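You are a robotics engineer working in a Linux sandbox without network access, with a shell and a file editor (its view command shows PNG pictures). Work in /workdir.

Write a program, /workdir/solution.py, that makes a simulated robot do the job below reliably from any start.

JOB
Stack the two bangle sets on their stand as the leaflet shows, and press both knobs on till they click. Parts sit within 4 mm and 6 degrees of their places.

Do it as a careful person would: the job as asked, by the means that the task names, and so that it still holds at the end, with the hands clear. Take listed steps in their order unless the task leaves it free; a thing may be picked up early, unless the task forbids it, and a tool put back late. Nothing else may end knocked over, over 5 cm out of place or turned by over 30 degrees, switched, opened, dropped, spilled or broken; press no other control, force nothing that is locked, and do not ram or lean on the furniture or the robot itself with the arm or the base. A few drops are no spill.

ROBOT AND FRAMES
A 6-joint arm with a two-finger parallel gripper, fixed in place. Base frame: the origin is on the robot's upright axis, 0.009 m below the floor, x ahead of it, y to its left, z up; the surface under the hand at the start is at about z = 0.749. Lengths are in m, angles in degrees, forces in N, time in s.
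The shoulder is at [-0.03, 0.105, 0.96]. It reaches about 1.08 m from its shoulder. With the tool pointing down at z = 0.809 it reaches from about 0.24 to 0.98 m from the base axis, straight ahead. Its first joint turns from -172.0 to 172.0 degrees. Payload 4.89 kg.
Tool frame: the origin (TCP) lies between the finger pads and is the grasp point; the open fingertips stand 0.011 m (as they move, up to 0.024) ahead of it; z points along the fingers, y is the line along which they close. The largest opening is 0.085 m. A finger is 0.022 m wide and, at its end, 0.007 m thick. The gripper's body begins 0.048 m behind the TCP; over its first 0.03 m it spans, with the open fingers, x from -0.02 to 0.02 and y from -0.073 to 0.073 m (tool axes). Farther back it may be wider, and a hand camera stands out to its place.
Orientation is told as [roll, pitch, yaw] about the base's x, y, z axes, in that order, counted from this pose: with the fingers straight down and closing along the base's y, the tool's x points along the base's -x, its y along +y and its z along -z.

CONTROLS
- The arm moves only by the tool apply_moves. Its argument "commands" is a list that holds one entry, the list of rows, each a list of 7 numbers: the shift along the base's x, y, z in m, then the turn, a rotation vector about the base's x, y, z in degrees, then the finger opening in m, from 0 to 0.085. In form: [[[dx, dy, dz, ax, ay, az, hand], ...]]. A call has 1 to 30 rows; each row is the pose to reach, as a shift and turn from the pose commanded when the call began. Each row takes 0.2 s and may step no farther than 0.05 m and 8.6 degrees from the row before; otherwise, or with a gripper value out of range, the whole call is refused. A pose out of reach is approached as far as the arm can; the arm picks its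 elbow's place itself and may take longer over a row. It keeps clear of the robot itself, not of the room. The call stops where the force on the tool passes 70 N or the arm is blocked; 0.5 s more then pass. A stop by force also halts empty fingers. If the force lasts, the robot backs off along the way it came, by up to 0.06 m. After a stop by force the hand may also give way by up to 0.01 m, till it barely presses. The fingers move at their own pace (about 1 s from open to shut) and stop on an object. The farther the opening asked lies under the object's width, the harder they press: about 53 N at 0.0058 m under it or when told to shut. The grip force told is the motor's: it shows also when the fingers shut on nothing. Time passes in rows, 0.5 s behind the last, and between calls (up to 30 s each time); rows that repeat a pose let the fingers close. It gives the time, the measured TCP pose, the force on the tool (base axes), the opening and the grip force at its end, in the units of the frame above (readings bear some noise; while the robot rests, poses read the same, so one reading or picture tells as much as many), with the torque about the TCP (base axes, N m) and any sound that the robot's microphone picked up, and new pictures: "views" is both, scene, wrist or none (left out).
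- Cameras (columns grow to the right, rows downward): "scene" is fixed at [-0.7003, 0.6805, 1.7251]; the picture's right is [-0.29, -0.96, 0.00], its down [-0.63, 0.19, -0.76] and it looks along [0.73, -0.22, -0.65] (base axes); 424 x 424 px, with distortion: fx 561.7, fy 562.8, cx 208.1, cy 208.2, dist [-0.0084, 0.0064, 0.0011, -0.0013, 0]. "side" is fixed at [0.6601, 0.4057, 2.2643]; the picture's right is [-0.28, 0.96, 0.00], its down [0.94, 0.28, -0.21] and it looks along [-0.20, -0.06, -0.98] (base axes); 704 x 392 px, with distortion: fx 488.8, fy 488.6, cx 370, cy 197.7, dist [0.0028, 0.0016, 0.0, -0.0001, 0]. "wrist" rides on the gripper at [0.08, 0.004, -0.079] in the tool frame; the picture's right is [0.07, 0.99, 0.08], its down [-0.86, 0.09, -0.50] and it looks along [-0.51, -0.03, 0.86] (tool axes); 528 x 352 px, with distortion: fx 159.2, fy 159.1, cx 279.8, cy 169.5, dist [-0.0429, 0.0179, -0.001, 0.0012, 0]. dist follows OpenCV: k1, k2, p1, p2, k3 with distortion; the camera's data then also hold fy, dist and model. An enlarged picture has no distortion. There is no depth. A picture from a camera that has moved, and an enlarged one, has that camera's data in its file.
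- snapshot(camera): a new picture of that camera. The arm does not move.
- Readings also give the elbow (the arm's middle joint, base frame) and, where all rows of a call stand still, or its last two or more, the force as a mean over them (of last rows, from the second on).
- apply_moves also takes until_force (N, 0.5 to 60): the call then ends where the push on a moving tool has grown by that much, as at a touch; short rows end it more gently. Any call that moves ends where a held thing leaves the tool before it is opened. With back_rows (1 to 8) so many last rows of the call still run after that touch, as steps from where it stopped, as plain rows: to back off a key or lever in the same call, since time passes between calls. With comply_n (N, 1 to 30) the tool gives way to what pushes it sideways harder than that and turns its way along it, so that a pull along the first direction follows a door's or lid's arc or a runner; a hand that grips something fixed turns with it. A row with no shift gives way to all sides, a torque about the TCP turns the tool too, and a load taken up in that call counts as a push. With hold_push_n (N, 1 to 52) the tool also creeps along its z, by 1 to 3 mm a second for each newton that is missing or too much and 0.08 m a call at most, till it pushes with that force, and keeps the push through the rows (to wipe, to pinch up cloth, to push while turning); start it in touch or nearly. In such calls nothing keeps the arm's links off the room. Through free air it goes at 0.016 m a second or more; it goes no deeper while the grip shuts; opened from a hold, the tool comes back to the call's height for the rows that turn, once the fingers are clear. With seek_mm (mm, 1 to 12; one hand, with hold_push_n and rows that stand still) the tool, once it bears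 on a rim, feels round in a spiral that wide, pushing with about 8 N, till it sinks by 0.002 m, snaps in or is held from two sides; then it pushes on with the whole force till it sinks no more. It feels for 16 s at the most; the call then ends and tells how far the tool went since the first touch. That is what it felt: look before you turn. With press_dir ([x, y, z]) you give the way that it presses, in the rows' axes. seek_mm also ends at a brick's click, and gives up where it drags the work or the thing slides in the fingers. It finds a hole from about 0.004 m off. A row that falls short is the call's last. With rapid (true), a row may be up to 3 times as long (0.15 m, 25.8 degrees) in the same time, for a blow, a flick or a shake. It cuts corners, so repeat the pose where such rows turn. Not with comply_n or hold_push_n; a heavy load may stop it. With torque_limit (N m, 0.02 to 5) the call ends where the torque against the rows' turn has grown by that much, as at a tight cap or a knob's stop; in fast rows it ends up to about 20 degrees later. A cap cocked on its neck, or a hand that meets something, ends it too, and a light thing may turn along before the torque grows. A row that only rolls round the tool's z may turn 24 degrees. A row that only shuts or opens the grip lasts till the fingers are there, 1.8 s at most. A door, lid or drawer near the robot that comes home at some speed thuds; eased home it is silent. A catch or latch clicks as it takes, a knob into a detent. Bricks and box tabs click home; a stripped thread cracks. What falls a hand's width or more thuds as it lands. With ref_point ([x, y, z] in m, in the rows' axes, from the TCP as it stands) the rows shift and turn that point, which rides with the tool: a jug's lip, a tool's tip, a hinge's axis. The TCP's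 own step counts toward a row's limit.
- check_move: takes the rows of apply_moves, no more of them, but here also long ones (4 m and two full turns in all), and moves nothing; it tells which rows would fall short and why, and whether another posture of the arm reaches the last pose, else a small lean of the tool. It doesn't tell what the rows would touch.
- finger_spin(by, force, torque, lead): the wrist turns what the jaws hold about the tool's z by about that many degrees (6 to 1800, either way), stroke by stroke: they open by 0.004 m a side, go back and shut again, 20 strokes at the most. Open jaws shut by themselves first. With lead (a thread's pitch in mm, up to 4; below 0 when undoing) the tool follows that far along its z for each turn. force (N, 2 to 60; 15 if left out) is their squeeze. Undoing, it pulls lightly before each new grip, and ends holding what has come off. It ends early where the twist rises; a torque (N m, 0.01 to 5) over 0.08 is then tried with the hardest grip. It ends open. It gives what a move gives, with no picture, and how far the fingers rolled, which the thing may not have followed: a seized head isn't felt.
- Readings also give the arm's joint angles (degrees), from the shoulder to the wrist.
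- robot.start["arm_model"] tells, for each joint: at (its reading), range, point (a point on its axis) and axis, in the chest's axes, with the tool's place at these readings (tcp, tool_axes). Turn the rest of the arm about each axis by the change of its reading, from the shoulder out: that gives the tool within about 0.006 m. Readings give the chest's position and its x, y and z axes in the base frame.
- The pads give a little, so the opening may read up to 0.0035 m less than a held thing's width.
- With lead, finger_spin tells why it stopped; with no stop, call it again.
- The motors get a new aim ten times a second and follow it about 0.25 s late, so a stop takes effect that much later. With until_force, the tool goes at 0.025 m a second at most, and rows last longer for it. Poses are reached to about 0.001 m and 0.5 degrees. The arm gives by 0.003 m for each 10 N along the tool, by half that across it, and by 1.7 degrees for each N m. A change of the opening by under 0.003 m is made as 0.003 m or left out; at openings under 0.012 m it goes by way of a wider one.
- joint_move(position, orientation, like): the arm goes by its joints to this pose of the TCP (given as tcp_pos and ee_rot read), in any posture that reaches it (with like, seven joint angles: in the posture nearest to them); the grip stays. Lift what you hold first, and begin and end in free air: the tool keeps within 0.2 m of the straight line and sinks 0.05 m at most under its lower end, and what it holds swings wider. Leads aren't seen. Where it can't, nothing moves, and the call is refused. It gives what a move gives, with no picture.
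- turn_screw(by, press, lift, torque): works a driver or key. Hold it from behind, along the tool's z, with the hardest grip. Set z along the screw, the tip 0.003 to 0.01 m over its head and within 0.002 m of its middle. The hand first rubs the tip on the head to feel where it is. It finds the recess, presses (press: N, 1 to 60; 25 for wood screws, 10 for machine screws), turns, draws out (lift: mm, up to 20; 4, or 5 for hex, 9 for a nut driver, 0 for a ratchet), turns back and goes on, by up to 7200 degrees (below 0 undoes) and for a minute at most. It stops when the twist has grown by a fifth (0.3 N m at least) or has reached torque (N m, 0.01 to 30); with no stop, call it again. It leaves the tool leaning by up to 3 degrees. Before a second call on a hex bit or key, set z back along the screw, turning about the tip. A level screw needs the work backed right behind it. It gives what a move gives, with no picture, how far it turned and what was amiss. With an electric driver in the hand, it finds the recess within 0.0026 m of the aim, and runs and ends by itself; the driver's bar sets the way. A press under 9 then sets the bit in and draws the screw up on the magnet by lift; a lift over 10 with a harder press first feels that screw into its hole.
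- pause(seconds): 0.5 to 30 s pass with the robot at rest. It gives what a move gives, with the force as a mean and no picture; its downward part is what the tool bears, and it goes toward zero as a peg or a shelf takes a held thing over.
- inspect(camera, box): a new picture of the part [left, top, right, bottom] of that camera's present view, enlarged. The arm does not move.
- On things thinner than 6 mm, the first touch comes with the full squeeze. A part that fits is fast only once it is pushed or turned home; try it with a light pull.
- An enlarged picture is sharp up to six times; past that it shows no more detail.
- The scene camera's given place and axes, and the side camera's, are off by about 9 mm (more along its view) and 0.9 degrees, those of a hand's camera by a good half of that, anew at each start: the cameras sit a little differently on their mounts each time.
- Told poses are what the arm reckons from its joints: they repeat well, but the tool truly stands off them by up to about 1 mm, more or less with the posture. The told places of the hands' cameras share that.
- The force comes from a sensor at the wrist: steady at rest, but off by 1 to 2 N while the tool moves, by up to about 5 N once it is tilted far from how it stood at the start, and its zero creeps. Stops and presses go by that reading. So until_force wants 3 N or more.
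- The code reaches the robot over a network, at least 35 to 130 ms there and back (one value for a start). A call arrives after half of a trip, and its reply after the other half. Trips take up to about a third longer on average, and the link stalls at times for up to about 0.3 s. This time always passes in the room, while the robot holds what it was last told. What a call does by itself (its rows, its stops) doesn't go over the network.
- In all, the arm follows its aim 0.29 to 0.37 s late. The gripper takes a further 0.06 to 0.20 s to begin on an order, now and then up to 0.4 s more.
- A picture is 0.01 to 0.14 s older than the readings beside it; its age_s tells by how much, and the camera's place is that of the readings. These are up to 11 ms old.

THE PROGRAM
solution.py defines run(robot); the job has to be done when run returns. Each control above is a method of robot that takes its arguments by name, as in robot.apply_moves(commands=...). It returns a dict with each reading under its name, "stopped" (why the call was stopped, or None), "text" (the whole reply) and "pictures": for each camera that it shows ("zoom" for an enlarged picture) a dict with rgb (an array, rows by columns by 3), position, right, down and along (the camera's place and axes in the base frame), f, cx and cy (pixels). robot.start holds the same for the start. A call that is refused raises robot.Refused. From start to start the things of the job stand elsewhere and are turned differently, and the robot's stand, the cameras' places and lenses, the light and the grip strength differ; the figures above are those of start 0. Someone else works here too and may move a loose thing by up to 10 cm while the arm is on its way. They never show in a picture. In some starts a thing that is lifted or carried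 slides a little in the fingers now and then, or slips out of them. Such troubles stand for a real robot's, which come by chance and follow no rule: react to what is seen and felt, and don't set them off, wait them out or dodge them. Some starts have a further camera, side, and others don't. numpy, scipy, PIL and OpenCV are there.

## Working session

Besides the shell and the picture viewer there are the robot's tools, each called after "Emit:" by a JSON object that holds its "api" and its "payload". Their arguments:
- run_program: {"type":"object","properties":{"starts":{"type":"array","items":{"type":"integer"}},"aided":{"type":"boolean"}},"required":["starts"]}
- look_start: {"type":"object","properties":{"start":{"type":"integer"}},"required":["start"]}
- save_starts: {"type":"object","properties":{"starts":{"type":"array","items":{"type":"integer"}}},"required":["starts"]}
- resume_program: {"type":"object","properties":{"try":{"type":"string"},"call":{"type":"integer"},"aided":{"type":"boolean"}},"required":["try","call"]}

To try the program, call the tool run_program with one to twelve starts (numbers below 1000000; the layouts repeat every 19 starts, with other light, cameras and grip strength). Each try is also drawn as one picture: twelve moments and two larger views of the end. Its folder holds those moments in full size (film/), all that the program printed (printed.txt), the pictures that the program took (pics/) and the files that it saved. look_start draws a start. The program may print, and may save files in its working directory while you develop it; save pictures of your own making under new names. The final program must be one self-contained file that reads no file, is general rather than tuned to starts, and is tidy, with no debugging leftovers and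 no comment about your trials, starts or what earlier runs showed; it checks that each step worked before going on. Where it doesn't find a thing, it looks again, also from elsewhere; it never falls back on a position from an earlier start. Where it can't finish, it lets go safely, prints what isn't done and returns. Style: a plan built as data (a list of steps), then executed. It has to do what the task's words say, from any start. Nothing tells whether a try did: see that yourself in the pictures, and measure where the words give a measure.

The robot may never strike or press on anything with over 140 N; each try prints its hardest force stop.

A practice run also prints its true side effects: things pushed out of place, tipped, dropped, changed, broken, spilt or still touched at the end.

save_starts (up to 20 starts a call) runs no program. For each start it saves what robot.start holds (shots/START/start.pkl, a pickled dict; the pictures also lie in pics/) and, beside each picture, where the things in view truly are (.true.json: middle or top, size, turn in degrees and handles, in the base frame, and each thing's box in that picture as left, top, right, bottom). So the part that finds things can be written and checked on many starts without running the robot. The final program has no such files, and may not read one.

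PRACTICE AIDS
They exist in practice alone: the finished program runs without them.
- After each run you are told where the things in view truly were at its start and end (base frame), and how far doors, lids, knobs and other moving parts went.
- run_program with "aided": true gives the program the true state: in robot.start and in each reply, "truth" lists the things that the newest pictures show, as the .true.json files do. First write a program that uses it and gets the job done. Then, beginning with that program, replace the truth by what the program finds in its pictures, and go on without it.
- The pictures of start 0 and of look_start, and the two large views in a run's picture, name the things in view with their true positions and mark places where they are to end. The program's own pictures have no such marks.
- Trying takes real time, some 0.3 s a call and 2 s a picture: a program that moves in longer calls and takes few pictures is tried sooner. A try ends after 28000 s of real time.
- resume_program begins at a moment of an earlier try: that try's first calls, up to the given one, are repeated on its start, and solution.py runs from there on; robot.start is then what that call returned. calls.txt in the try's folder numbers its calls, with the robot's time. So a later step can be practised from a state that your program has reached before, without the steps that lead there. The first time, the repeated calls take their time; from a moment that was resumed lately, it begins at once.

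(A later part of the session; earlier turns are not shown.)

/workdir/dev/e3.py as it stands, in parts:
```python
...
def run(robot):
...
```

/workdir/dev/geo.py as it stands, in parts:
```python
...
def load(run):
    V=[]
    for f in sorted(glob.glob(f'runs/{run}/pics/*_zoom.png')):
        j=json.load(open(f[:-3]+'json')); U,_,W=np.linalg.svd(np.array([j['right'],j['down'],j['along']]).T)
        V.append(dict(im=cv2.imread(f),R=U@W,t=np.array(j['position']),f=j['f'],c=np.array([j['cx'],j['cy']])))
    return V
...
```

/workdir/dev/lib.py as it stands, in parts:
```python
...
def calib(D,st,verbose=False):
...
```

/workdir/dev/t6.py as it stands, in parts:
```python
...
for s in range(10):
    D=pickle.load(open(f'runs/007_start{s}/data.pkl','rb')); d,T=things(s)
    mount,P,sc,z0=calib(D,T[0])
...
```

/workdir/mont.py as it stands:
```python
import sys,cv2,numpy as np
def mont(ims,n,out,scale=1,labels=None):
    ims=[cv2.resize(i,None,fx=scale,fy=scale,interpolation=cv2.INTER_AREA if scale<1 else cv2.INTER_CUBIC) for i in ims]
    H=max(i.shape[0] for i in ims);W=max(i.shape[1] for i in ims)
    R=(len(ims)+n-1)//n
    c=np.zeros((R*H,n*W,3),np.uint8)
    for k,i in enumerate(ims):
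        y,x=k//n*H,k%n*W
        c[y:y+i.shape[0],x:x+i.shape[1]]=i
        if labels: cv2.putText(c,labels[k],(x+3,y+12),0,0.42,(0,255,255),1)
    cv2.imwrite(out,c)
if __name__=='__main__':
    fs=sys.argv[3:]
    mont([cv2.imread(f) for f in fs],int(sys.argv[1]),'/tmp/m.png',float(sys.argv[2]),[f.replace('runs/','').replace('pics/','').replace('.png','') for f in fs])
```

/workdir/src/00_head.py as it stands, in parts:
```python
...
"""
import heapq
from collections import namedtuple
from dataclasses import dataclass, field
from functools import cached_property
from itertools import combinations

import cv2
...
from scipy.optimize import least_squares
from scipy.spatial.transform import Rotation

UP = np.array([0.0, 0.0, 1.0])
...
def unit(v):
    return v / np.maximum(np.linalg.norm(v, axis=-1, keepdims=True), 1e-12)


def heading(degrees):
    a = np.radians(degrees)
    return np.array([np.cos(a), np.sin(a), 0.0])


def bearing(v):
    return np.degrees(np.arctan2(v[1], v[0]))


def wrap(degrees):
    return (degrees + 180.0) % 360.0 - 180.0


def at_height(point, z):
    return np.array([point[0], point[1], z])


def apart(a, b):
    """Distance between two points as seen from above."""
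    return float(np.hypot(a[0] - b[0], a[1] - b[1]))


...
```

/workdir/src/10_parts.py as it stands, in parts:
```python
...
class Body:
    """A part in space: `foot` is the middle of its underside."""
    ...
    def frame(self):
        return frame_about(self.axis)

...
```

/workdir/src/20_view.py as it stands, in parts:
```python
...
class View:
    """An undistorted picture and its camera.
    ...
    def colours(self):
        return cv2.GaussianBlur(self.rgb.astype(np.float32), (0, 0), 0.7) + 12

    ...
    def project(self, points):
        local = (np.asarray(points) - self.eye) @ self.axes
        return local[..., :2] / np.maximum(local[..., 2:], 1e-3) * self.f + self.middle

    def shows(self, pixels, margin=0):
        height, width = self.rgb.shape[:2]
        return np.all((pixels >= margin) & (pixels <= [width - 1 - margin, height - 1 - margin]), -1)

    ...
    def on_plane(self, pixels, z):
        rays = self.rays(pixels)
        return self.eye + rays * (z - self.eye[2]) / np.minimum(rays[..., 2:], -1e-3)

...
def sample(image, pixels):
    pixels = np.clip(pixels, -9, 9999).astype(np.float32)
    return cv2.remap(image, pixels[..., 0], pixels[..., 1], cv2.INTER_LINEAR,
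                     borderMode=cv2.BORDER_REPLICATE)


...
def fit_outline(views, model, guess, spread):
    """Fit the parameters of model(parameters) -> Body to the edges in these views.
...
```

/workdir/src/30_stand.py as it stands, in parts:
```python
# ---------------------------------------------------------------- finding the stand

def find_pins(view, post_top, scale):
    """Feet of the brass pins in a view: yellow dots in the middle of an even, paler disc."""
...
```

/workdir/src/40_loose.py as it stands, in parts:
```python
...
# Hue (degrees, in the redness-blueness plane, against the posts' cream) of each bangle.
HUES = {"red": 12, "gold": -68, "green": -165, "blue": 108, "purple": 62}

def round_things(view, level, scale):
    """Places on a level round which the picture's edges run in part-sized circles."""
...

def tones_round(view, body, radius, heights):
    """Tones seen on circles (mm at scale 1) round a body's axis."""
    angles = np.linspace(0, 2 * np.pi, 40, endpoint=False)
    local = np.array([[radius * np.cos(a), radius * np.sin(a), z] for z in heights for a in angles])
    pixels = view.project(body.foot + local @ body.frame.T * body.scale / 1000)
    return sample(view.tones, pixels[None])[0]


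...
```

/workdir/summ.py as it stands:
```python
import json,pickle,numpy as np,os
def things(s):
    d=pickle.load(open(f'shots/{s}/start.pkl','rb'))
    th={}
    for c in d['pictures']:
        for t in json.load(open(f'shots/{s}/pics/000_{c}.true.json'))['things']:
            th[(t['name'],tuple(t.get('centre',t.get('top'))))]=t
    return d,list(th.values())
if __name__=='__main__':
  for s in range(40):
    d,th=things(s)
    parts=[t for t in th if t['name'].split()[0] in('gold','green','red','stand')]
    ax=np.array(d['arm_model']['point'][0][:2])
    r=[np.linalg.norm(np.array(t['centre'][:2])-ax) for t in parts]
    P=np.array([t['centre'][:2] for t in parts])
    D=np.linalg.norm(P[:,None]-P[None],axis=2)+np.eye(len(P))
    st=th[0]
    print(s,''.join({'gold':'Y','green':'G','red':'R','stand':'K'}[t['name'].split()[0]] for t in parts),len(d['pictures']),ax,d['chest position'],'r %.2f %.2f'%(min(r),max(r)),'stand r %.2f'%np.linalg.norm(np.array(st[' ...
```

View /tmp/m.png

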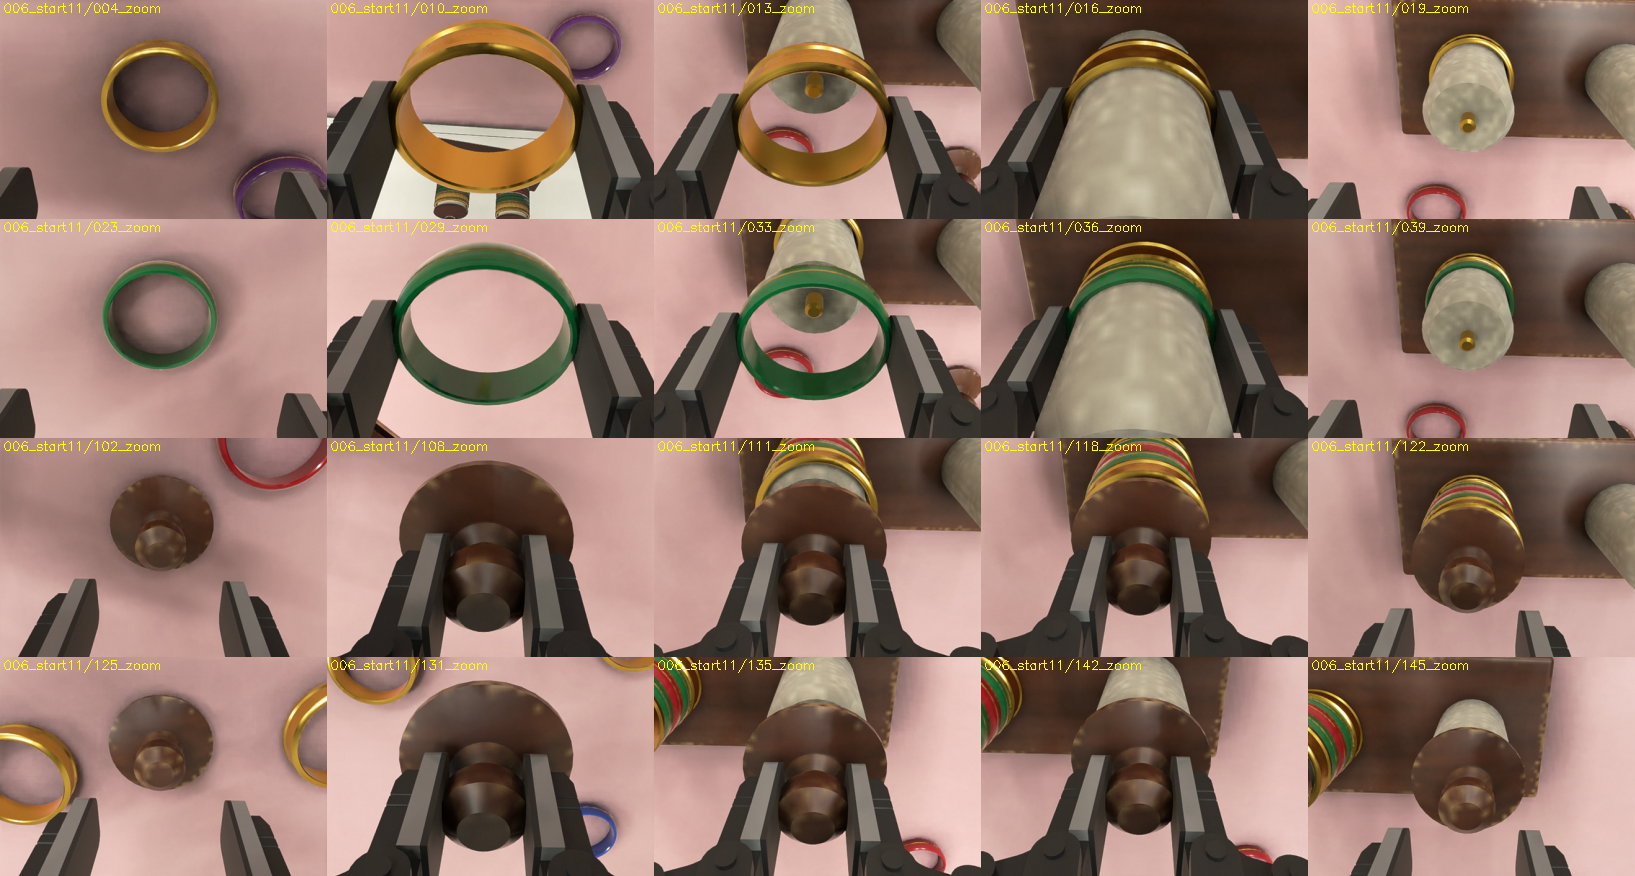

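```bash
cd /workdir && python3 - <<'E'
import re
s=open('src/00_head.py').read()
s=s.replace("import heapq\n","").replace("from itertools import combinations\n","from itertools import combinations, product\n").replace("from scipy.spatial.transform","from scipy.spatial import cKDTree\nfrom scipy.spatial.transform")
open('src/00_head.py','w').write(s)
s=open('src/30_stand.py').read()
s=s.replace('''# ---------------------------------------------------------------- finding the stand

''','''# ---------------------------------------------------------------- the stand

def gap_to_cylinders(points, tops, radius):
    """Distance from each point to the nearest of some upright cylinders, given by their tops."""
    offset = points[:, None] - np.reshape(tops, (-1, 3))
    beside = np.linalg.norm(offset[..., :2], axis=2) - radius
    return np.hypot(np.maximum(beside, 0), np.maximum(offset[..., 2], 0)).min(1, initial=1.0)


@dataclass(eq=False)
class Stand:
    """The stand, placed by the feet of the pins on its posts, and the parts that it bears."""
    pins: np.ndarray
    scale: float
    stacks: tuple = field(default_factory=lambda: ([], []))

    @property
    def middle(self):
        return self.pins.mean(0)

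    @property
    def yaw(self):
        return bearing(self.pins[1] - self.pins[0])

    @property
    def table_z(self):
        return self.middle[2] - POST_TOP * self.scale

    @property
    def plate_z(self):
        return self.table_z + PLATE_TOP * self.scale

    def pin_top(self, post):
        return self.pins[post] + UP * SHAPES["pin"].height * self.scale

    def seat(self, kind, post, layer):
        """The part as it is to sit on this post, over so many parts."""
        below = sum(SHAPES[other].height for other in self.stacks[post][:layer]) * self.scale
        z = self.pins[post][2] if kind == "knob" else self.plate_z + below
        return Body(kind, at_height(self.pins[post], z), self.scale)

    def gap(self, points, spared=None):
        """Distance from each point to the stand, leaving out the post `spared`."""
        offset = points - at_height(self.middle, self.plate_z)
        local = np.abs(offset @ np.array([heading(self.yaw), heading(self.yaw + 90)]).T)
        outside = np.c_[local - np.multiply(PLATE_HALF, self.scale), offset[:, 2]]
        tops = [self.pins[post] + UP * SHAPES["knob" if "knob" in stack else "pin"].height * self.scale
                for post, stack in enumerate(self.stacks) if post != spared]
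        return np.minimum(np.linalg.norm(np.maximum(outside, 0), axis=1),
                          gap_to_cylinders(points, tops, PART_RADIUS * self.scale))

    def hides(self, eye, point):
        return self.gap(point + np.outer(np.linspace(0.02, 0.2, 19), unit(eye - point))).min() == 0


''')
open('src/30_stand.py','w').write(s)
s=open('src/40_loose.py').read()
s=s.replace('HUES = {"red": 12, "gold": -68, "green": -165, "blue": 108, "purple": 62}','''HUES = {"red": 10, "gold": -58, "green": -142, "blue": 103, "purple": 55}


def colour_name(tint):
    """The bangle colour that a tint (redness, blueness) stands for; None if it is too pale."""
    if np.linalg.norm(tint) < 0.13:
        return None
    return min(HUES, key=lambda name: abs(wrap(bearing(tint) - HUES[name])))''')
s=s[:s.index('def tones_round')]+'''def tones_round(view, body, radius, heights, arc=180):
    """Tones seen on circles (mm at scale 1) round a body's axis, within `arc` of its near side."""
    near = bearing((view.eye - body.foot) @ body.frame)
    local = np.array([heading(near + turn) * radius + UP * z
                      for z in heights for turn in np.linspace(-arc, arc, 40)])
    pixels = view.project(body.foot + local @ body.frame.T * body.scale / 1000)
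    return sample(view.tones, pixels[None])[0]


def deepest_tint(tones, white, share=0.5):
    """Redness and blueness of the most deeply coloured share of these tones."""
    tints = tones.reshape(-1, 3)[:, 1:] - white
    depth = np.linalg.norm(tints, axis=1)
    return np.median(tints[depth >= np.quantile(depth, 1 - share)], 0)


def identify(view, spot, scale, white):
    """The part that lies flat near this spot and how well it fits the picture, or (None, 0)."""
    def fitted(kind, guess, spread):
        def model(xy):
            return Body(kind, at_height(xy, spot[2]), scale)
        xy, matched = fit_outline([view], model, guess[:2], [spread, spread])
        return model(xy), matched

    rough = Body("knob", spot, scale)
    inside = np.median(tones_round(view, rough, 17, [7]), 0)
    around = np.quantile(tones_round(view, rough, 45, [3])[:, 0], 0.7)
    ring, ring_match = fitted("red", spot, 0.006)
    if inside[0] < around - 0.55 and inside[1] - white[0] > 0.1:
        knob, knob_match = fitted("knob", spot, 0.007)
        if knob_match > max(ring_match, 0.6):
            return knob, knob_match
    kind = colour_name(deepest_tint(tones_round(view, ring, 27.7, [7, 11]), white))
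    if kind and ring_match > 0.5:
        ring, ring_match = fitted(kind, ring.foot, 0.003)
        if ring_match > 0.72:
            return ring, ring_match
    return None, 0.0


def fully_shows(view, spot, scale):
    rim = spot + np.array([heading(turn) for turn in range(0, 360, 45)]) * PART_RADIUS * scale
    return view.shows(view.project(np.r_[rim, rim + UP * 0.016]), 2).all()


def find_parts(views, stand, white):
    """The parts that lie flat on the table, each as the views that show it agree."""
    sightings = []
    for view in views:
        for spot in round_things(view, stand.table_z, stand.scale):
            if (fully_shows(view, spot, stand.scale) and stand.gap(spot[None])[0] > 0.015
                    and not stand.hides(view.eye, spot)):
                part, matched = identify(view, spot, stand.scale, white)
                if part:
                    sightings.append((matched * unit(view.eye - spot)[2], part))

    def support(sighting):
        weight, part = sighting
        return weight + sum(vote for vote, other in sightings
                            if other.kind == part.kind and apart(other.foot, part.foot) < 0.015)

    parts = []
    for _, part in sorted(sightings, key=support, reverse=True):
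        if all(apart(part.foot, other.foot) > 0.03 for other in parts):
            parts.append(part)
    return parts


'''
open('src/40_loose.py','w').write(s)
E
cat > src/45_clutter.py <<'E'
# ---------------------------------------------------------------- other things on the table

CELL = 0.01
TALLEST_THING = 0.30


def bare_table(view, tone):
    """Mask of the pixels that show the bare table top: wide smooth patches of its colour."""
    tones = cv2.GaussianBlur(view.tones, (0, 0), 0.8)
    slope = np.linalg.norm(np.gradient(tones * [0.5, 1, 1], axis=(0, 1)), axis=(0, 3))
    off = tones - tone
    alike = (np.hypot(off[..., 1] / 0.16, off[..., 2] / 0.09) < 1) & (off[..., 0] > -0.9)
    patches, _ = ndimage.label(alike & (slope < 0.014))
    return np.float32((patches > 0) & (np.bincount(patches.ravel())[patches] > 1200))


class Clutter:
    """Whatever else stands on or behind the table: the space that no view saw through."""

    def __init__(self, views, stand, parts, hub):
        around = at_height(stand.middle, stand.table_z) + [
            heading(turn) * radius for turn in range(0, 360, 10) for radius in (0.14, 0.17)]
        tone = np.median(np.concatenate([
            sample(view.tones, view.project(around)[None])[0][view.shows(view.project(around))]
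            for view in views]), 0)
        masks = [bare_table(view, tone) for view in views]

        def seen_through(points):
            pixels = [view.project(points) for view in views]
            return np.any([view.shows(spots) & (sample(mask, spots) > 0.5)
                           for view, mask, spots in zip(views, masks, pixels)], 0)

        span = np.arange(-1.4, 1.4, CELL)
        grid = np.stack(np.broadcast_arrays(span[:, None], span[None, :], stand.table_z), -1)
        bare = seen_through(grid)
        table = convex_cover(bare)
        open_space = convex_cover(bare | (np.linalg.norm((grid - hub)[..., :2], axis=2) < 0.4))
        known = np.minimum(stand.gap(grid[table]), gap_to_cylinders(
            grid[table], [part.foot for part in parts], PART_RADIUS * stand.scale))
        covered = np.zeros_like(table)
        covered[table] = ~bare[table] & (known > 0.025)
        layer = grid[ndimage.binary_opening(covered, np.ones((3, 3)))]
        border = grid[ndimage.binary_dilation(open_space, iterations=3)
                      & ~ndimage.binary_dilation(open_space, iterations=2)]
        filled = []
        for height in np.arange(0, TALLEST_THING, CELL):
            if len(layer):
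                layer = layer[~seen_through(layer[None] + UP * height)[0]]
            filled += [layer + UP * height, border + UP * height]
        self.tree = cKDTree(np.concatenate(filled))
        self.free_spots = grid[ndimage.binary_erosion(table, np.ones((3, 3)), 7) & bare]

    def gap(self, points):
        return np.minimum(self.tree.query(points, distance_upper_bound=0.14)[0], 0.14) - CELL


def convex_cover(mask):
    hull = cv2.convexHull(cv2.findNonZero(mask.astype(np.uint8)))
    return cv2.fillConvexPoly(np.zeros(mask.shape, np.uint8), hull, 1).astype(bool)


E
cat > src/50_leaflet.py <<'E'
# ---------------------------------------------------------------- the leaflet

# Places on the leaflet, in thousandths of its width from its top left corner: the dark
# drawing of the plate from above, and the part that each of the five bangle panels calls for.
SHEET_HEIGHT = 707
PLATE_DRAWING = np.array([[578, 520], [904, 520], [904, 681], [578, 681]])
PANEL_ICONS = np.array([[474, 96], [714, 95], [954, 94], [235, 303], [475, 303]])


class Leaflet(namedtuple("Leaflet", "x y yaw width slope table_z")):
    """The leaning sheet: the middle of its lower edge, and the way that its lines run."""

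    def points(self, spots):
        along = heading(self.yaw)
        rising = heading(self.yaw + 90) * np.cos(np.radians(self.slope)) + UP * np.sin(np.radians(self.slope))
        spots = (np.asarray(spots) - [500, SHEET_HEIGHT]) * self.width / 1000
        return [self.x, self.y, self.table_z] + spots[..., :1] * along - spots[..., 1:] * rising

    def tones(self, view, middle, half_width, half_height):
        across, down = np.meshgrid(np.linspace(-half_width, half_width, 40),
                                   np.linspace(-half_height, half_height, 30))
        return sample(view.tones, view.project(self.points(np.dstack([across, down]) + middle)))

    def layers(self, view):
        """The colour that each bangle panel calls for (None where it can't be read)."""
        names = []
        for icon in PANEL_ICONS:
            tones = self.tones(view, icon, 30, 22).reshape(-1, 3)
            paper = np.median(tones[tones[:, 0] >= np.quantile(tones[:, 0], 0.6)], 0)
            names.append(colour_name(deepest_tint(tones, paper[1:], 0.08))
                         if view.shows(view.project(self.points(icon)), 5) else None)
        return names


def dark_quadrangles(view):
    """Corners, clockwise, of the dark four-sided patches that lie on a bright ground."""
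    brightness = view.colours.mean(2)
    ground = ndimage.grey_closing(brightness, 151)
    dark = ndimage.binary_opening(brightness < 0.55 * ground, np.ones((3, 3)))
    for contour in cv2.findContours(dark.astype(np.uint8), cv2.RETR_LIST, cv2.CHAIN_APPROX_NONE)[0]:
        area, edge = cv2.contourArea(contour), contour[:, 0].astype(float)
        corners = cv2.approxPolyDP(cv2.convexHull(contour), 0.1 * np.sqrt(area), True)[:, 0]
        if area < 400 or len(corners) != 4 or not view.shows(edge, 1).all():
            continue
        lines, on_a_side = [], np.zeros(len(edge), bool)
        for a, b in zip(corners, np.roll(corners, -1, 0)):
            near = np.abs((edge - a) @ (unit(b - a)[::-1] * [1, -1])) < 1.5 + 0.03 * np.sqrt(area)
            dx, dy, x, y = cv2.fitLine(np.float32(edge[near]), cv2.DIST_HUBER, 0.5, 0.01, 0.01).ravel()
            lines.append([dy, -dx, dx * y - dy * x - 0.5])
            on_a_side |= near
        if on_a_side.mean() > 0.9:
            meets = np.cross(np.roll(lines, 1, 0), lines)
            yield meets[:, :2] / meets[:, 2:]


def find_leaflet(views, table_z):
    """The leaflet, placed by its drawing of the plate; None if no view shows that."""
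    usual, leeway = np.array([0.425, 61.0]), np.array([0.03, 2.0])
    best, least = None, 12.0
    for view in views:
        for corners in dark_quadrangles(view):
            places = view.on_plane(corners, table_z + 0.04)
            for first in range(4):
                ordered, (top_left, top_right, _, low_left) = (np.roll(a, -first, 0) for a in (corners, places))
                if apart(top_left, top_right) < apart(top_left, low_left) * 0.8:
                    continue

                def residuals(x):
                    pixels = view.project(Leaflet(*x, table_z).points(PLATE_DRAWING))
                    size = np.sqrt(cv2.contourArea(np.float32(ordered)))
                    return np.r_[(pixels - ordered).ravel() * 60 / size, (x[3:] - usual) / leeway]

                guess = np.r_[low_left[:2], bearing(top_right - top_left), usual]
                fit = least_squares(residuals, guess, x_scale=[0.01, 0.01, 3, 0.01, 3], max_nfev=30)
                if 2 * fit.cost < least:
                    best, least = Leaflet(*fit.x, table_z), 2 * fit.cost
    return best


E
cat > dev/t9.py <<'E'
from lib import *
ims=[];M=[]
for s in range(10):
    D=pickle.load(open(f'runs/007_start{s}/data.pkl','rb')); d,T=things(s)
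    mount,P,sc,z0=calib(D,T[0]); st=Stand(P-UP*0.005*sc,sc)
    TT=list({(t['name'],tuple(np.round(t['centre'],2))):t for o in D for t in o['truth'] if 'centre' in t}.values())
    v=View([o for o in D if o['tag']=='cal'][1]['pic'],mount)
    white=np.median(np.vstack([tones_round(v,Body('pin',p,sc),14,(0,)) for p in st.pins]),0)[1:]
    V=[View(o['pic'],mount) for o in D if o['tag']!='cal']
    t0=time.time(); parts=find_parts(V,st,white); t1=time.time()
    out=[]
    for p in parts:
        t=min(TT,key=lambda t:apart(t['centre'],p.foot)); e=apart(t['centre'],p.foot)
        if e>0.005 or p.kind not in t['name']: out.append((p.kind,t['name'],round(e,3)))
    miss=[t['name'] for t in TT if t['name'].endswith(('bangle','knob')) and not any(apart(t['centre'],p.foot)<0.012 for p in parts)]
    C=Clutter(V,st,parts,np.array([.06,0,.96])); t2=time.time()
    L=find_leaflet(V,z0); tl=[t for t in TT if t['name']=='leaflet'][0]
    print(s,len(parts),out,miss,'%.1f %.1f %.1f'%(t1-t0,t2-t1,time.time()-t2),np.array(L),tl['centre'],tl['yaw'],tl['size'])
    im=np.zeros((600,500,3),np.uint8); px=lambda p:(int((p[0]+0.6)*280),int((1.25-p[1])*280))
    for q in C.free_spots: cv2.circle(im,px(q),1,(60,60,60),-1)
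    for q in sorted(C.tree.data,key=lambda q:q[2]): cv2.circle(im,px(q),2,cv2.applyColorMap(np.uint8([[(q[2]-z0)/0.3*255]]),cv2.COLORMAP_JET)[0,0].tolist(),-1)
    for t in TT:
        b=cv2.boxPoints(((t['centre'][0]*1e3,t['centre'][1]*1e3),(t['size'][0]*1e3,t['size'][1]*1e3),t['yaw']))/1e3
        cv2.polylines(im,[np.array([px(q) for q in b])],True,(255,255,255))
        if t['size'][2]>0.04: cv2.putText(im,'%.2f'%t['size'][2],px(t['centre']),0,0.45,(255,0,255))
    cv2.circle(im,px([.06,0]),8,(0,255,0)); ims.append(im)
mont(ims,5,'/tmp/m.png',0.75)
E
python3 dev/t9.py
```

```text
Still running in the background as job /tmp/bash_jobs.1000/e6877f78cd2e (pid 2221).
```

View /tmp/m.png

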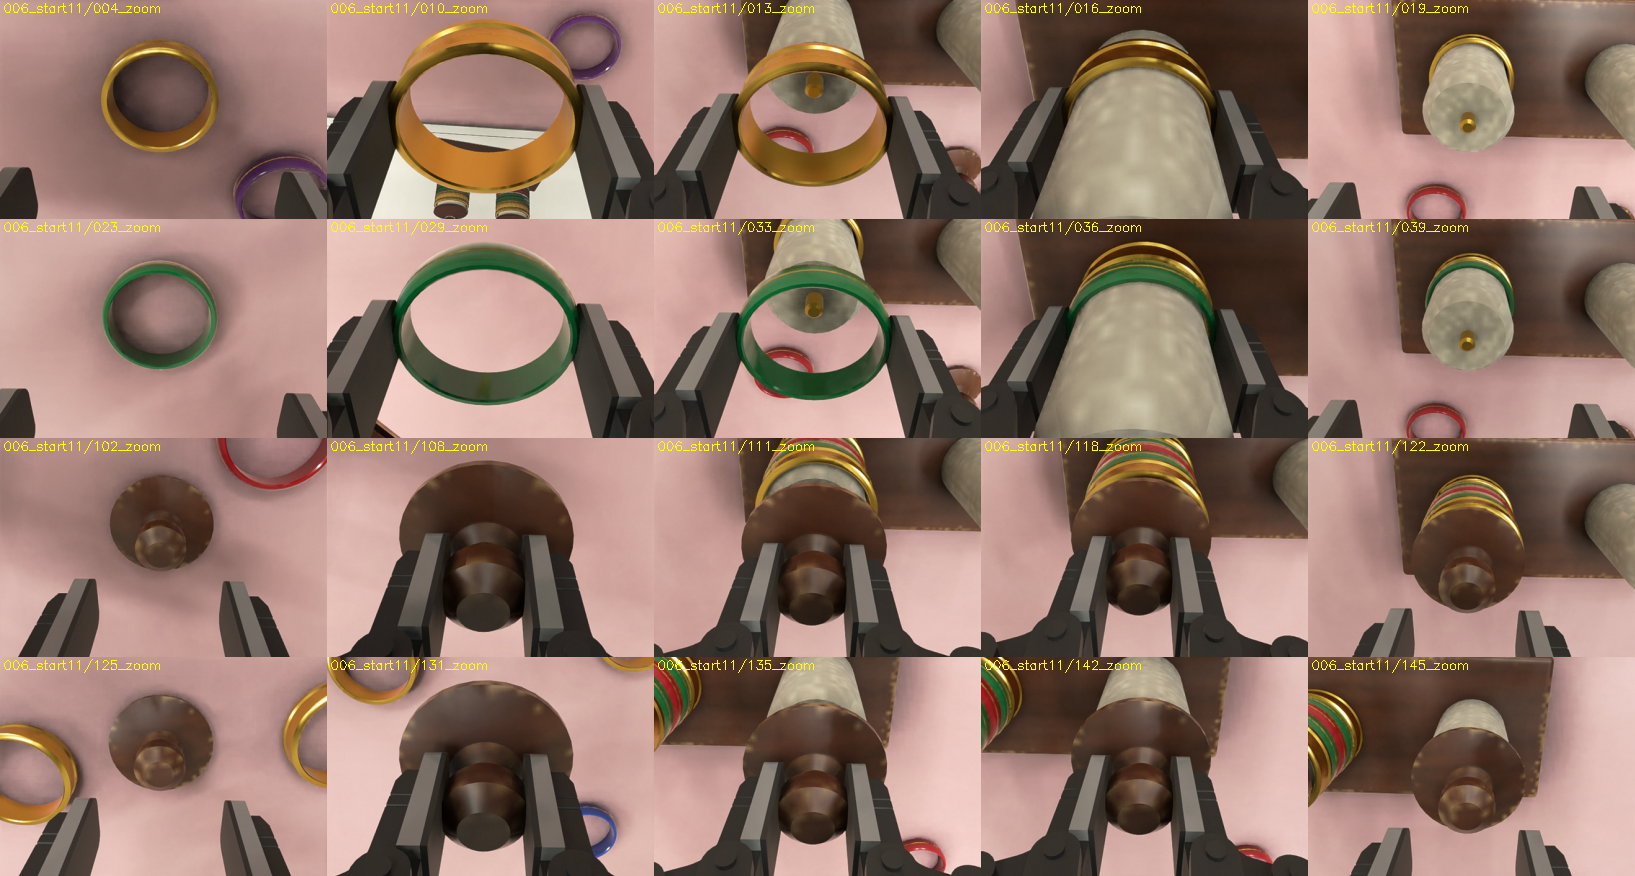

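```bash
J=/tmp/bash_jobs.1000/e6877f78cd2e; cat $J/stdout $J/stderr; ps aux | grep t9 | head -3; nproc; free -g; pkill -INT -f dev/t9.py; sleep 3; cat $J/stdout $J/stderr | tail -30
```

```text
agent     2256  0.0  0.0   4320  2676 ?        S    16:39   0:00 grep t9
2
               total        used        free      shared  buff/cache   available
Mem:               3           0           3           0           0           3
Swap:              0           0           0
0 15 [('knob', 'leaflet', 0.146)] [] 1.8 0.4 0.2 [  0.6028   0.5409 -55.8867   0.4087  61.0585   0.7482] [0.673, 0.591, 0.878] -55.0 [0.41, 0.188, 0.259]
1 17 [('knob', 'leaflet', 0.088), ('knob', 'leaflet', 0.199), ('knob', 'purple bangle', 0.305)] [] 1.9 0.3 0.2 [  0.6287   0.5512 -47.7822   0.3981  60.8932   0.7479] [0.692, 0.607, 0.873] -48.0 [0.397, 0.182, 0.251]
2 16 [('purple', 'green bangle', 0.157), ('knob', 'leaflet', 0.146)] [] 1.7 0.3 0.2 [  0.6684   0.532  -60.1184   0.4135  61.0611   0.746 ] [0.747, 0.577, 0.877] -61.0 [0.416, 0.191, 0.263]
3 14 [] [] 1.7 0.3 0.2 [  0.8974  -0.2726 -84.4407   0.4094  60.7542   0.7457] [0.984, -0.261, 0.876] -85.0 [0.411, 0.188, 0.259]
Traceback (most recent call last):
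  File "/workdir/dev/t9.py", line 21, in <module>
    for q in sorted(C.tree.data,key=lambda q:q[2]): cv2.circle(im,px(q),2,cv2.applyColorMap(np.uint8([[(q[2]-z0)/0.3*255]]),cv2.COLORMAP_JET)[0,0].tolist(),-1)
                                                                          ~~~~~~~~~~~~~~~~~^^^^^^^^^^^^^^^^^^^^^^^^^^^^^^^^^^^^^^^^^^^^^^^^^^
KeyboardInterrupt
```

```bash
cd /workdir && python3 - <<'E'
s=open('src/45_clutter.py').read()
a=s.index('def bare_table'); b=s.index('class Clutter')
s=s[:a]+s[b:]
a=s.index('        around = at_height'); b=s.index('        def seen_through')
s=s[:a]+'        masks = [palette.bare_table(view) for view in views]\n\n'+s[b:]
s=s.replace("def __init__(self, views, stand, parts, hub):","def __init__(self, views, palette, stand, parts, hub):")
open('src/45_clutter.py','w').write(s)
s=open('src/40_loose.py').read()
a=s.index('def identify')
s=s[:a]+'''class Palette:
    """The tones of the posts and of the table top, as this camera shows them in this light."""

    def __init__(self, views, stand):
        def median_tone(middles, radii):
            points = np.array([middle + heading(turn) * radius for middle, turn, radius
                               in product(middles, range(0, 360, 10), radii)])
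            pixels = [view.project(points) for view in views]
            return np.median(np.concatenate([sample(view.tones, spots[None])[0][view.shows(spots)]
                                             for view, spots in zip(views, pixels)]), 0)

        self.white = median_tone(stand.pins, [0.012])[1:]
        self.table = median_tone([at_height(stand.middle, stand.table_z)], [0.14, 0.17])

    def like_table(self, tones):
        off = tones - self.table
        return (np.hypot(off[..., 1] / 0.16, off[..., 2] / 0.09) < 1) & (off[..., 0] > -0.9)

    def bare_table(self, view):
        """Mask of the pixels that show the bare table top: wide smooth patches of its colour."""
        tones = cv2.GaussianBlur(view.tones, (0, 0), 0.8)
        slope = np.linalg.norm(np.gradient(tones * [0.5, 1, 1], axis=(0, 1)), axis=(0, 3))
        patches, _ = ndimage.label(self.like_table(tones) & (slope < 0.014))
        return np.float32((patches > 0) & (np.bincount(patches.ravel())[patches] > 1200))


'''+s[a:]
s=s.replace("def find_parts(views, stand, white):","def find_parts(views, stand, palette):")
s=s.replace('''                part, matched = identify(view, spot, stand.scale, white)
                if part:''','''                part, matched = identify(view, spot, stand.scale, palette.white)
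                if part and palette.like_table(tones_round(view, part, 45, [3])).mean() > 0.3:''')
open('src/40_loose.py','w').write(s)
s=open('dev/t9.py').read()
s=s.replace("t0=time.time(); parts=find_parts(V,st,white)","pal=Palette(V,st); print(white,pal.white,pal.table); t0=time.time(); parts=find_parts(V,st,pal)").replace("Clutter(V,st","Clutter(V,pal,st")
a=s.index("    im=np.zeros((600"); b=s.index("mont(ims")
s=s[:a]+"    ims.append(plotmap(C,z0,TT))\n"+s[b:]
open('dev/t9.py','w').write(s)
open('dev/lib.py','a').write('''
JET=cv2.applyColorMap(np.arange(256,dtype=np.uint8)[None],cv2.COLORMAP_JET)[0].tolist()
def plotmap(C,z0,TT):
    im=np.zeros((600,560,3),np.uint8); px=lambda p:(int((p[0]+0.6)*280),int((1.25-p[1])*280))
    for q in C.free_spots: cv2.circle(im,px(q),1,(60,60,60),-1)
    for q in C.tree.data: cv2.circle(im,px(q),2,JET[int(np.clip((q[2]-z0)/0.3*255,0,255))],-1)
    for t in TT:
        b=cv2.boxPoints(((t['centre'][0]*1e3,t['centre'][1]*1e3),(t['size'][0]*1e3,t['size'][1]*1e3),t['yaw']))/1e3
        cv2.polylines(im,[np.array([px(q) for q in b])],True,(255,255,255))
        if t['size'][2]>0.04: cv2.putText(im,'%.2f'%t['size'][2],px(t['centre']),0,0.45,(255,0,255))
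    cv2.circle(im,px([.06,0]),8,(0,255,0)); return im
''')
E
timeout 300 python3 dev/t9.py
```

```text
[-0.0243 -0.2084] [-0.0199 -0.1967] [ 4.8566  0.1887 -0.127 ]
0 14 [] [] 1.7 0.4 0.2 [  0.6028   0.5409 -55.8867   0.4087  61.0585   0.7482] [0.673, 0.591, 0.878] -55.0 [0.41, 0.188, 0.259]
[ 0.1076 -0.1634] [ 0.1071 -0.1574] [5.0463 0.3131 0.0229]
1 14 [] [] 1.7 0.3 0.2 [  0.6287   0.5512 -47.7822   0.3981  60.8932   0.7479] [0.692, 0.607, 0.873] -48.0 [0.397, 0.182, 0.251]
[ 0.0793 -0.1684] [ 0.0786 -0.1608] [5.0587 0.2797 0.0304]
2 14 [] [] 1.5 0.3 0.2 [  0.6684   0.532  -60.1184   0.4135  61.0611   0.746 ] [0.747, 0.577, 0.877] -61.0 [0.416, 0.191, 0.263]
[ 0.0814 -0.0762] [ 0.0728 -0.0714] [5.3243 0.2362 0.0172]
3 14 [] [] 1.7 0.3 0.2 [  0.8974  -0.2726 -84.4407   0.4094  60.7542   0.7457] [0.984, -0.261, 0.876] -85.0 [0.411, 0.188, 0.259]
[ 0.0403 -0.0969] [ 0.04   -0.0845] [ 5.0182  0.1901 -0.0472]
4 14 [('gold', 'gold bangle', 0.005)] [] 1.6 0.5 0.1 [  0.3856   0.7277 -43.6337   0.4502  61.0215   0.7442] [0.449, 0.799, 0.887] -42.0 [0.452, 0.207, 0.286]
[ 0.0392 -0.1367] [ 0.0364 -0.1236] [ 4.9545  0.2126 -0.031 ]
5 14 [] [] 1.6 0.3 0.2 [  0.5078   0.7719 -42.9392   0.3958  61.1341   0.7452] [0.566, 0.833, 0.872] -43.0 [0.399, 0.183, 0.252]
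[-0.0444 -0.1274] [-0.044  -0.1255] [ 4.9826  0.1151 -0.092 ]
6 14 [] [] 1.4 0.4 0.2 [  0.7858   0.4781 -53.2639   0.3916  60.6117   0.7392] [0.854, 0.531, 0.862] -54.0 [0.391, 0.179, 0.247]
[-0.0041 -0.1317] [-0.0054 -0.1128] [5.0265 0.1262 0.0832]
7 14 [] [] 1.7 0.3 0.2 [  0.4546   0.7325 -48.4747   0.3966  61.1621   0.7469] [0.521, 0.789, 0.874] -50.0 [0.402, 0.184, 0.254]
[ 0.1254 -0.2338] [ 0.1259 -0.2314] [ 4.5466  0.2696 -0.1855]
8 14 [] [] 1.6 0.4 0.2 [  0.7221   0.5448 -52.7662   0.4015  60.9107   0.7416] [0.792, 0.595, 0.869] -52.0 [0.403, 0.185, 0.255]
[ 0.0215 -0.1761] [ 0.0207 -0.1718] [ 4.7563  0.1555 -0.0969]
9 15 [('knob', 'leaflet', 0.089)] [] 1.5 0.3 0.2 [  0.4701   0.7381 -35.1281   0.3961  60.8776   0.7429] [0.521, 0.808, 0.868] -35.0 [0.399, 0.183, 0.252]
```

View /tmp/m.png

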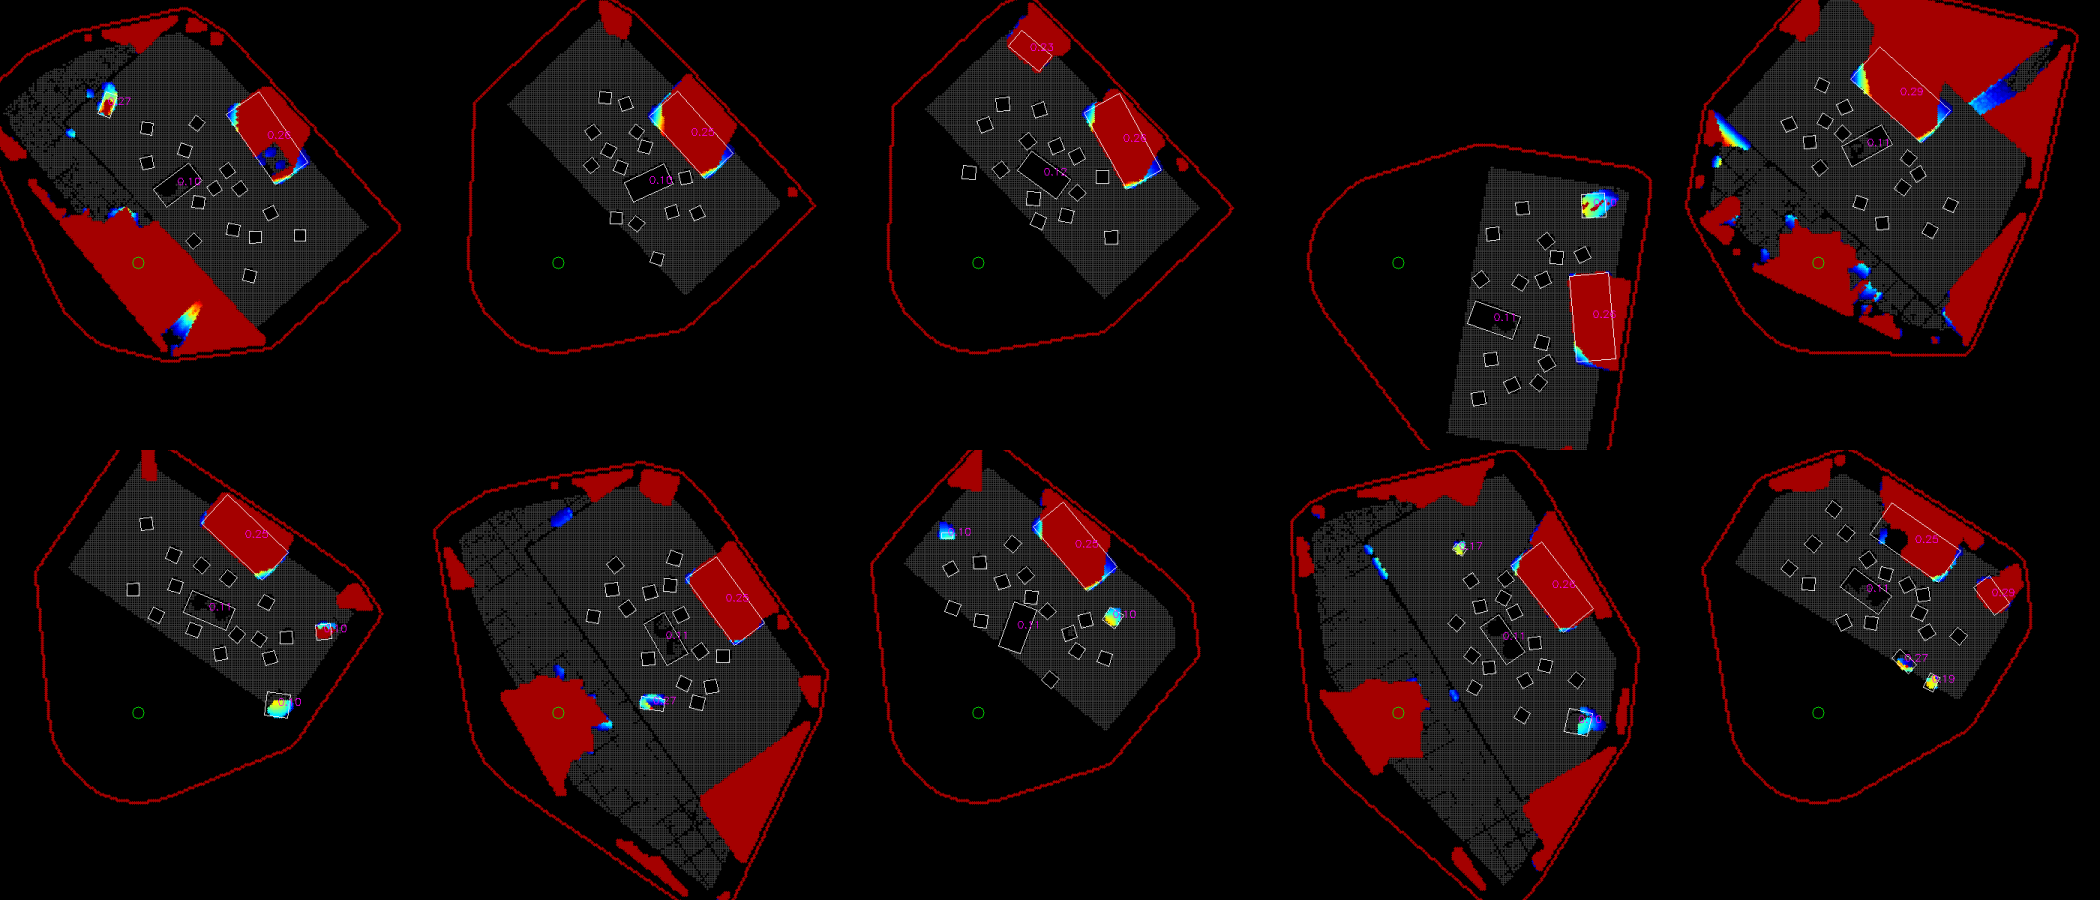

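```bash
cd /workdir && cat > dev/t10.py <<'E'
from lib import *
ims=[]
for s in range(10):
    D=pickle.load(open(f'runs/007_start{s}/data.pkl','rb')); d,T=things(s)
    mount,P,sc,z0=calib(D,T[0]); st=Stand(P-UP*0.005*sc,sc)
    V=[View(o['pic'],mount) for o in D if o['tag']!='cal']; pal=Palette(V,st)
    O=[]
    for v in V+[View(o['pic'],mount) for o in D if o['tag']=='cal']:
        tones = cv2.GaussianBlur(v.tones, (0, 0), 0.8)
        slope = np.linalg.norm(np.gradient(tones * [0.5, 1, 1], axis=(0, 1)), axis=(0, 3))
        O.append((tones-pal.table)[slope<0.014])
    O=np.concatenate(O); r=[]
    for a,b,R in ((1,2,[(-.3,.3),(-.3,.3)]),(1,0,[(-.3,.3),(-1.5,1.5)])):
        H=np.histogram2d(O[:,a],O[:,b],240,R)[0].T[::-1]
        im=np.array(JET,np.uint8)[np.clip(np.log(H+1)*30,0,255).astype(int)].copy()
        for k in range(0,240,40): im[k,::4]=255; im[::4,k]=255
        r.append(im)
    ims.append(np.vstack(r))
mont(ims,5,'/tmp/m.png',1,[str(i) for i in range(10)])
E
timeout 300 python3 dev/t10.py
```

```text
(no output)
```

View /tmp/m.png

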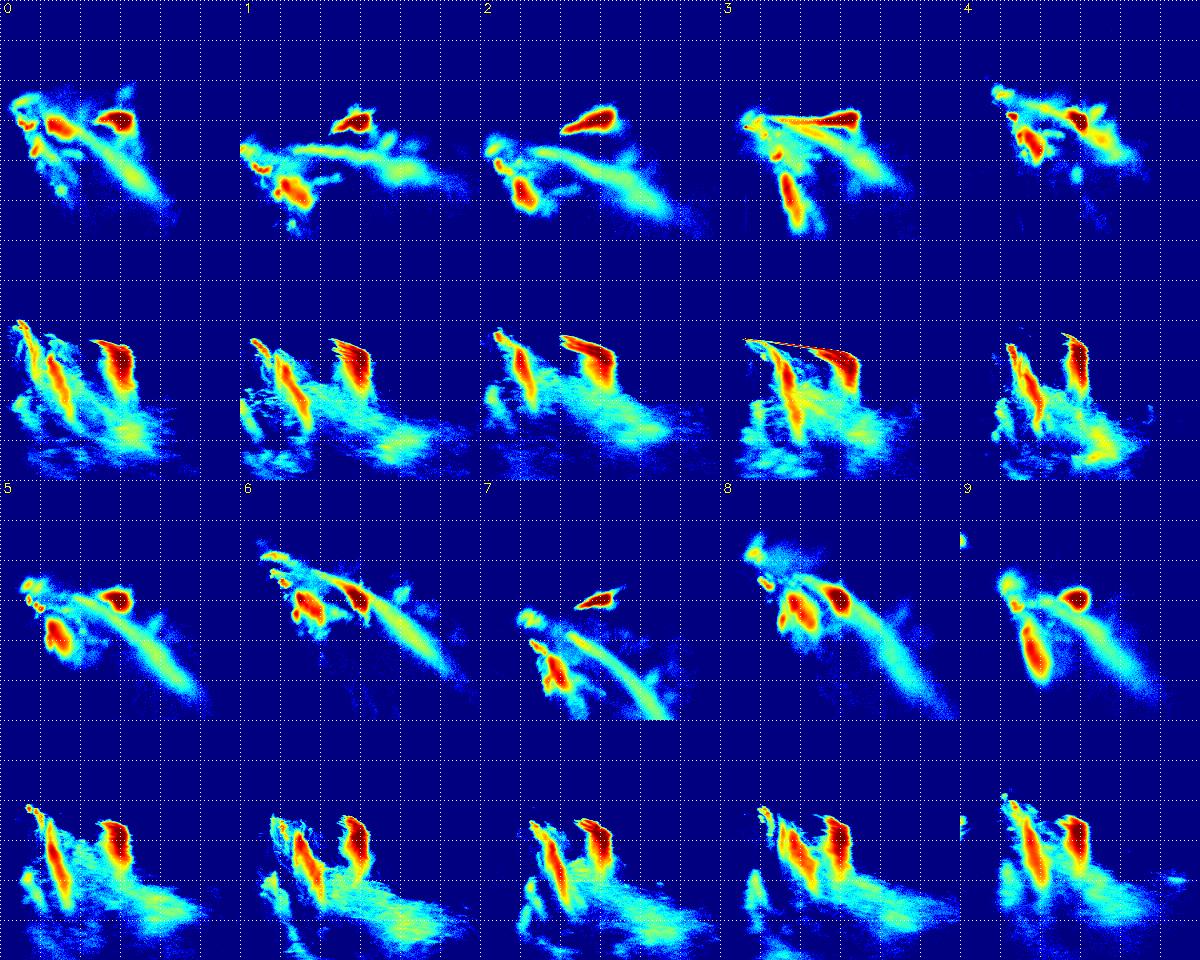

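```bash
cd /workdir && python3 - <<'E'
s=open('src/40_loose.py').read()
s=s.replace('''        return (np.hypot(off[..., 1] / 0.16, off[..., 2] / 0.09) < 1) & (off[..., 0] > -0.9)''','''        glare = np.maximum(tones[..., 0] - 5.1, 0)      # very bright pixels lose their colour
        return (np.hypot(off[..., 1] / (0.065 + 0.35 * glare), off[..., 2] / 0.06) < 1) & (off[..., 0] > -0.8)''')
open('src/40_loose.py','w').write(s)
E
sed -i 's/print(white,pal.white,pal.table); //; s/,np.array(L),tl\[.centre.\],tl\[.yaw.\],tl\[.size.\])/)/' dev/t9.py; timeout 300 python3 dev/t9.py
```

```text
0 14 [] [] 1.8 0.3 0.2
1 14 [] [] 1.8 0.3 0.2
2 14 [] [] 1.5 0.3 0.2
3 14 [] [] 1.6 0.3 0.2
4 14 [('gold', 'gold bangle', 0.005)] [] 1.5 0.3 0.1
5 14 [] [] 1.6 0.3 0.2
6 14 [] [] 1.5 0.3 0.2
7 14 [] [] 1.7 0.3 0.2
8 14 [] [] 1.6 0.3 0.2
9 14 [] [] 1.6 0.3 0.2
```

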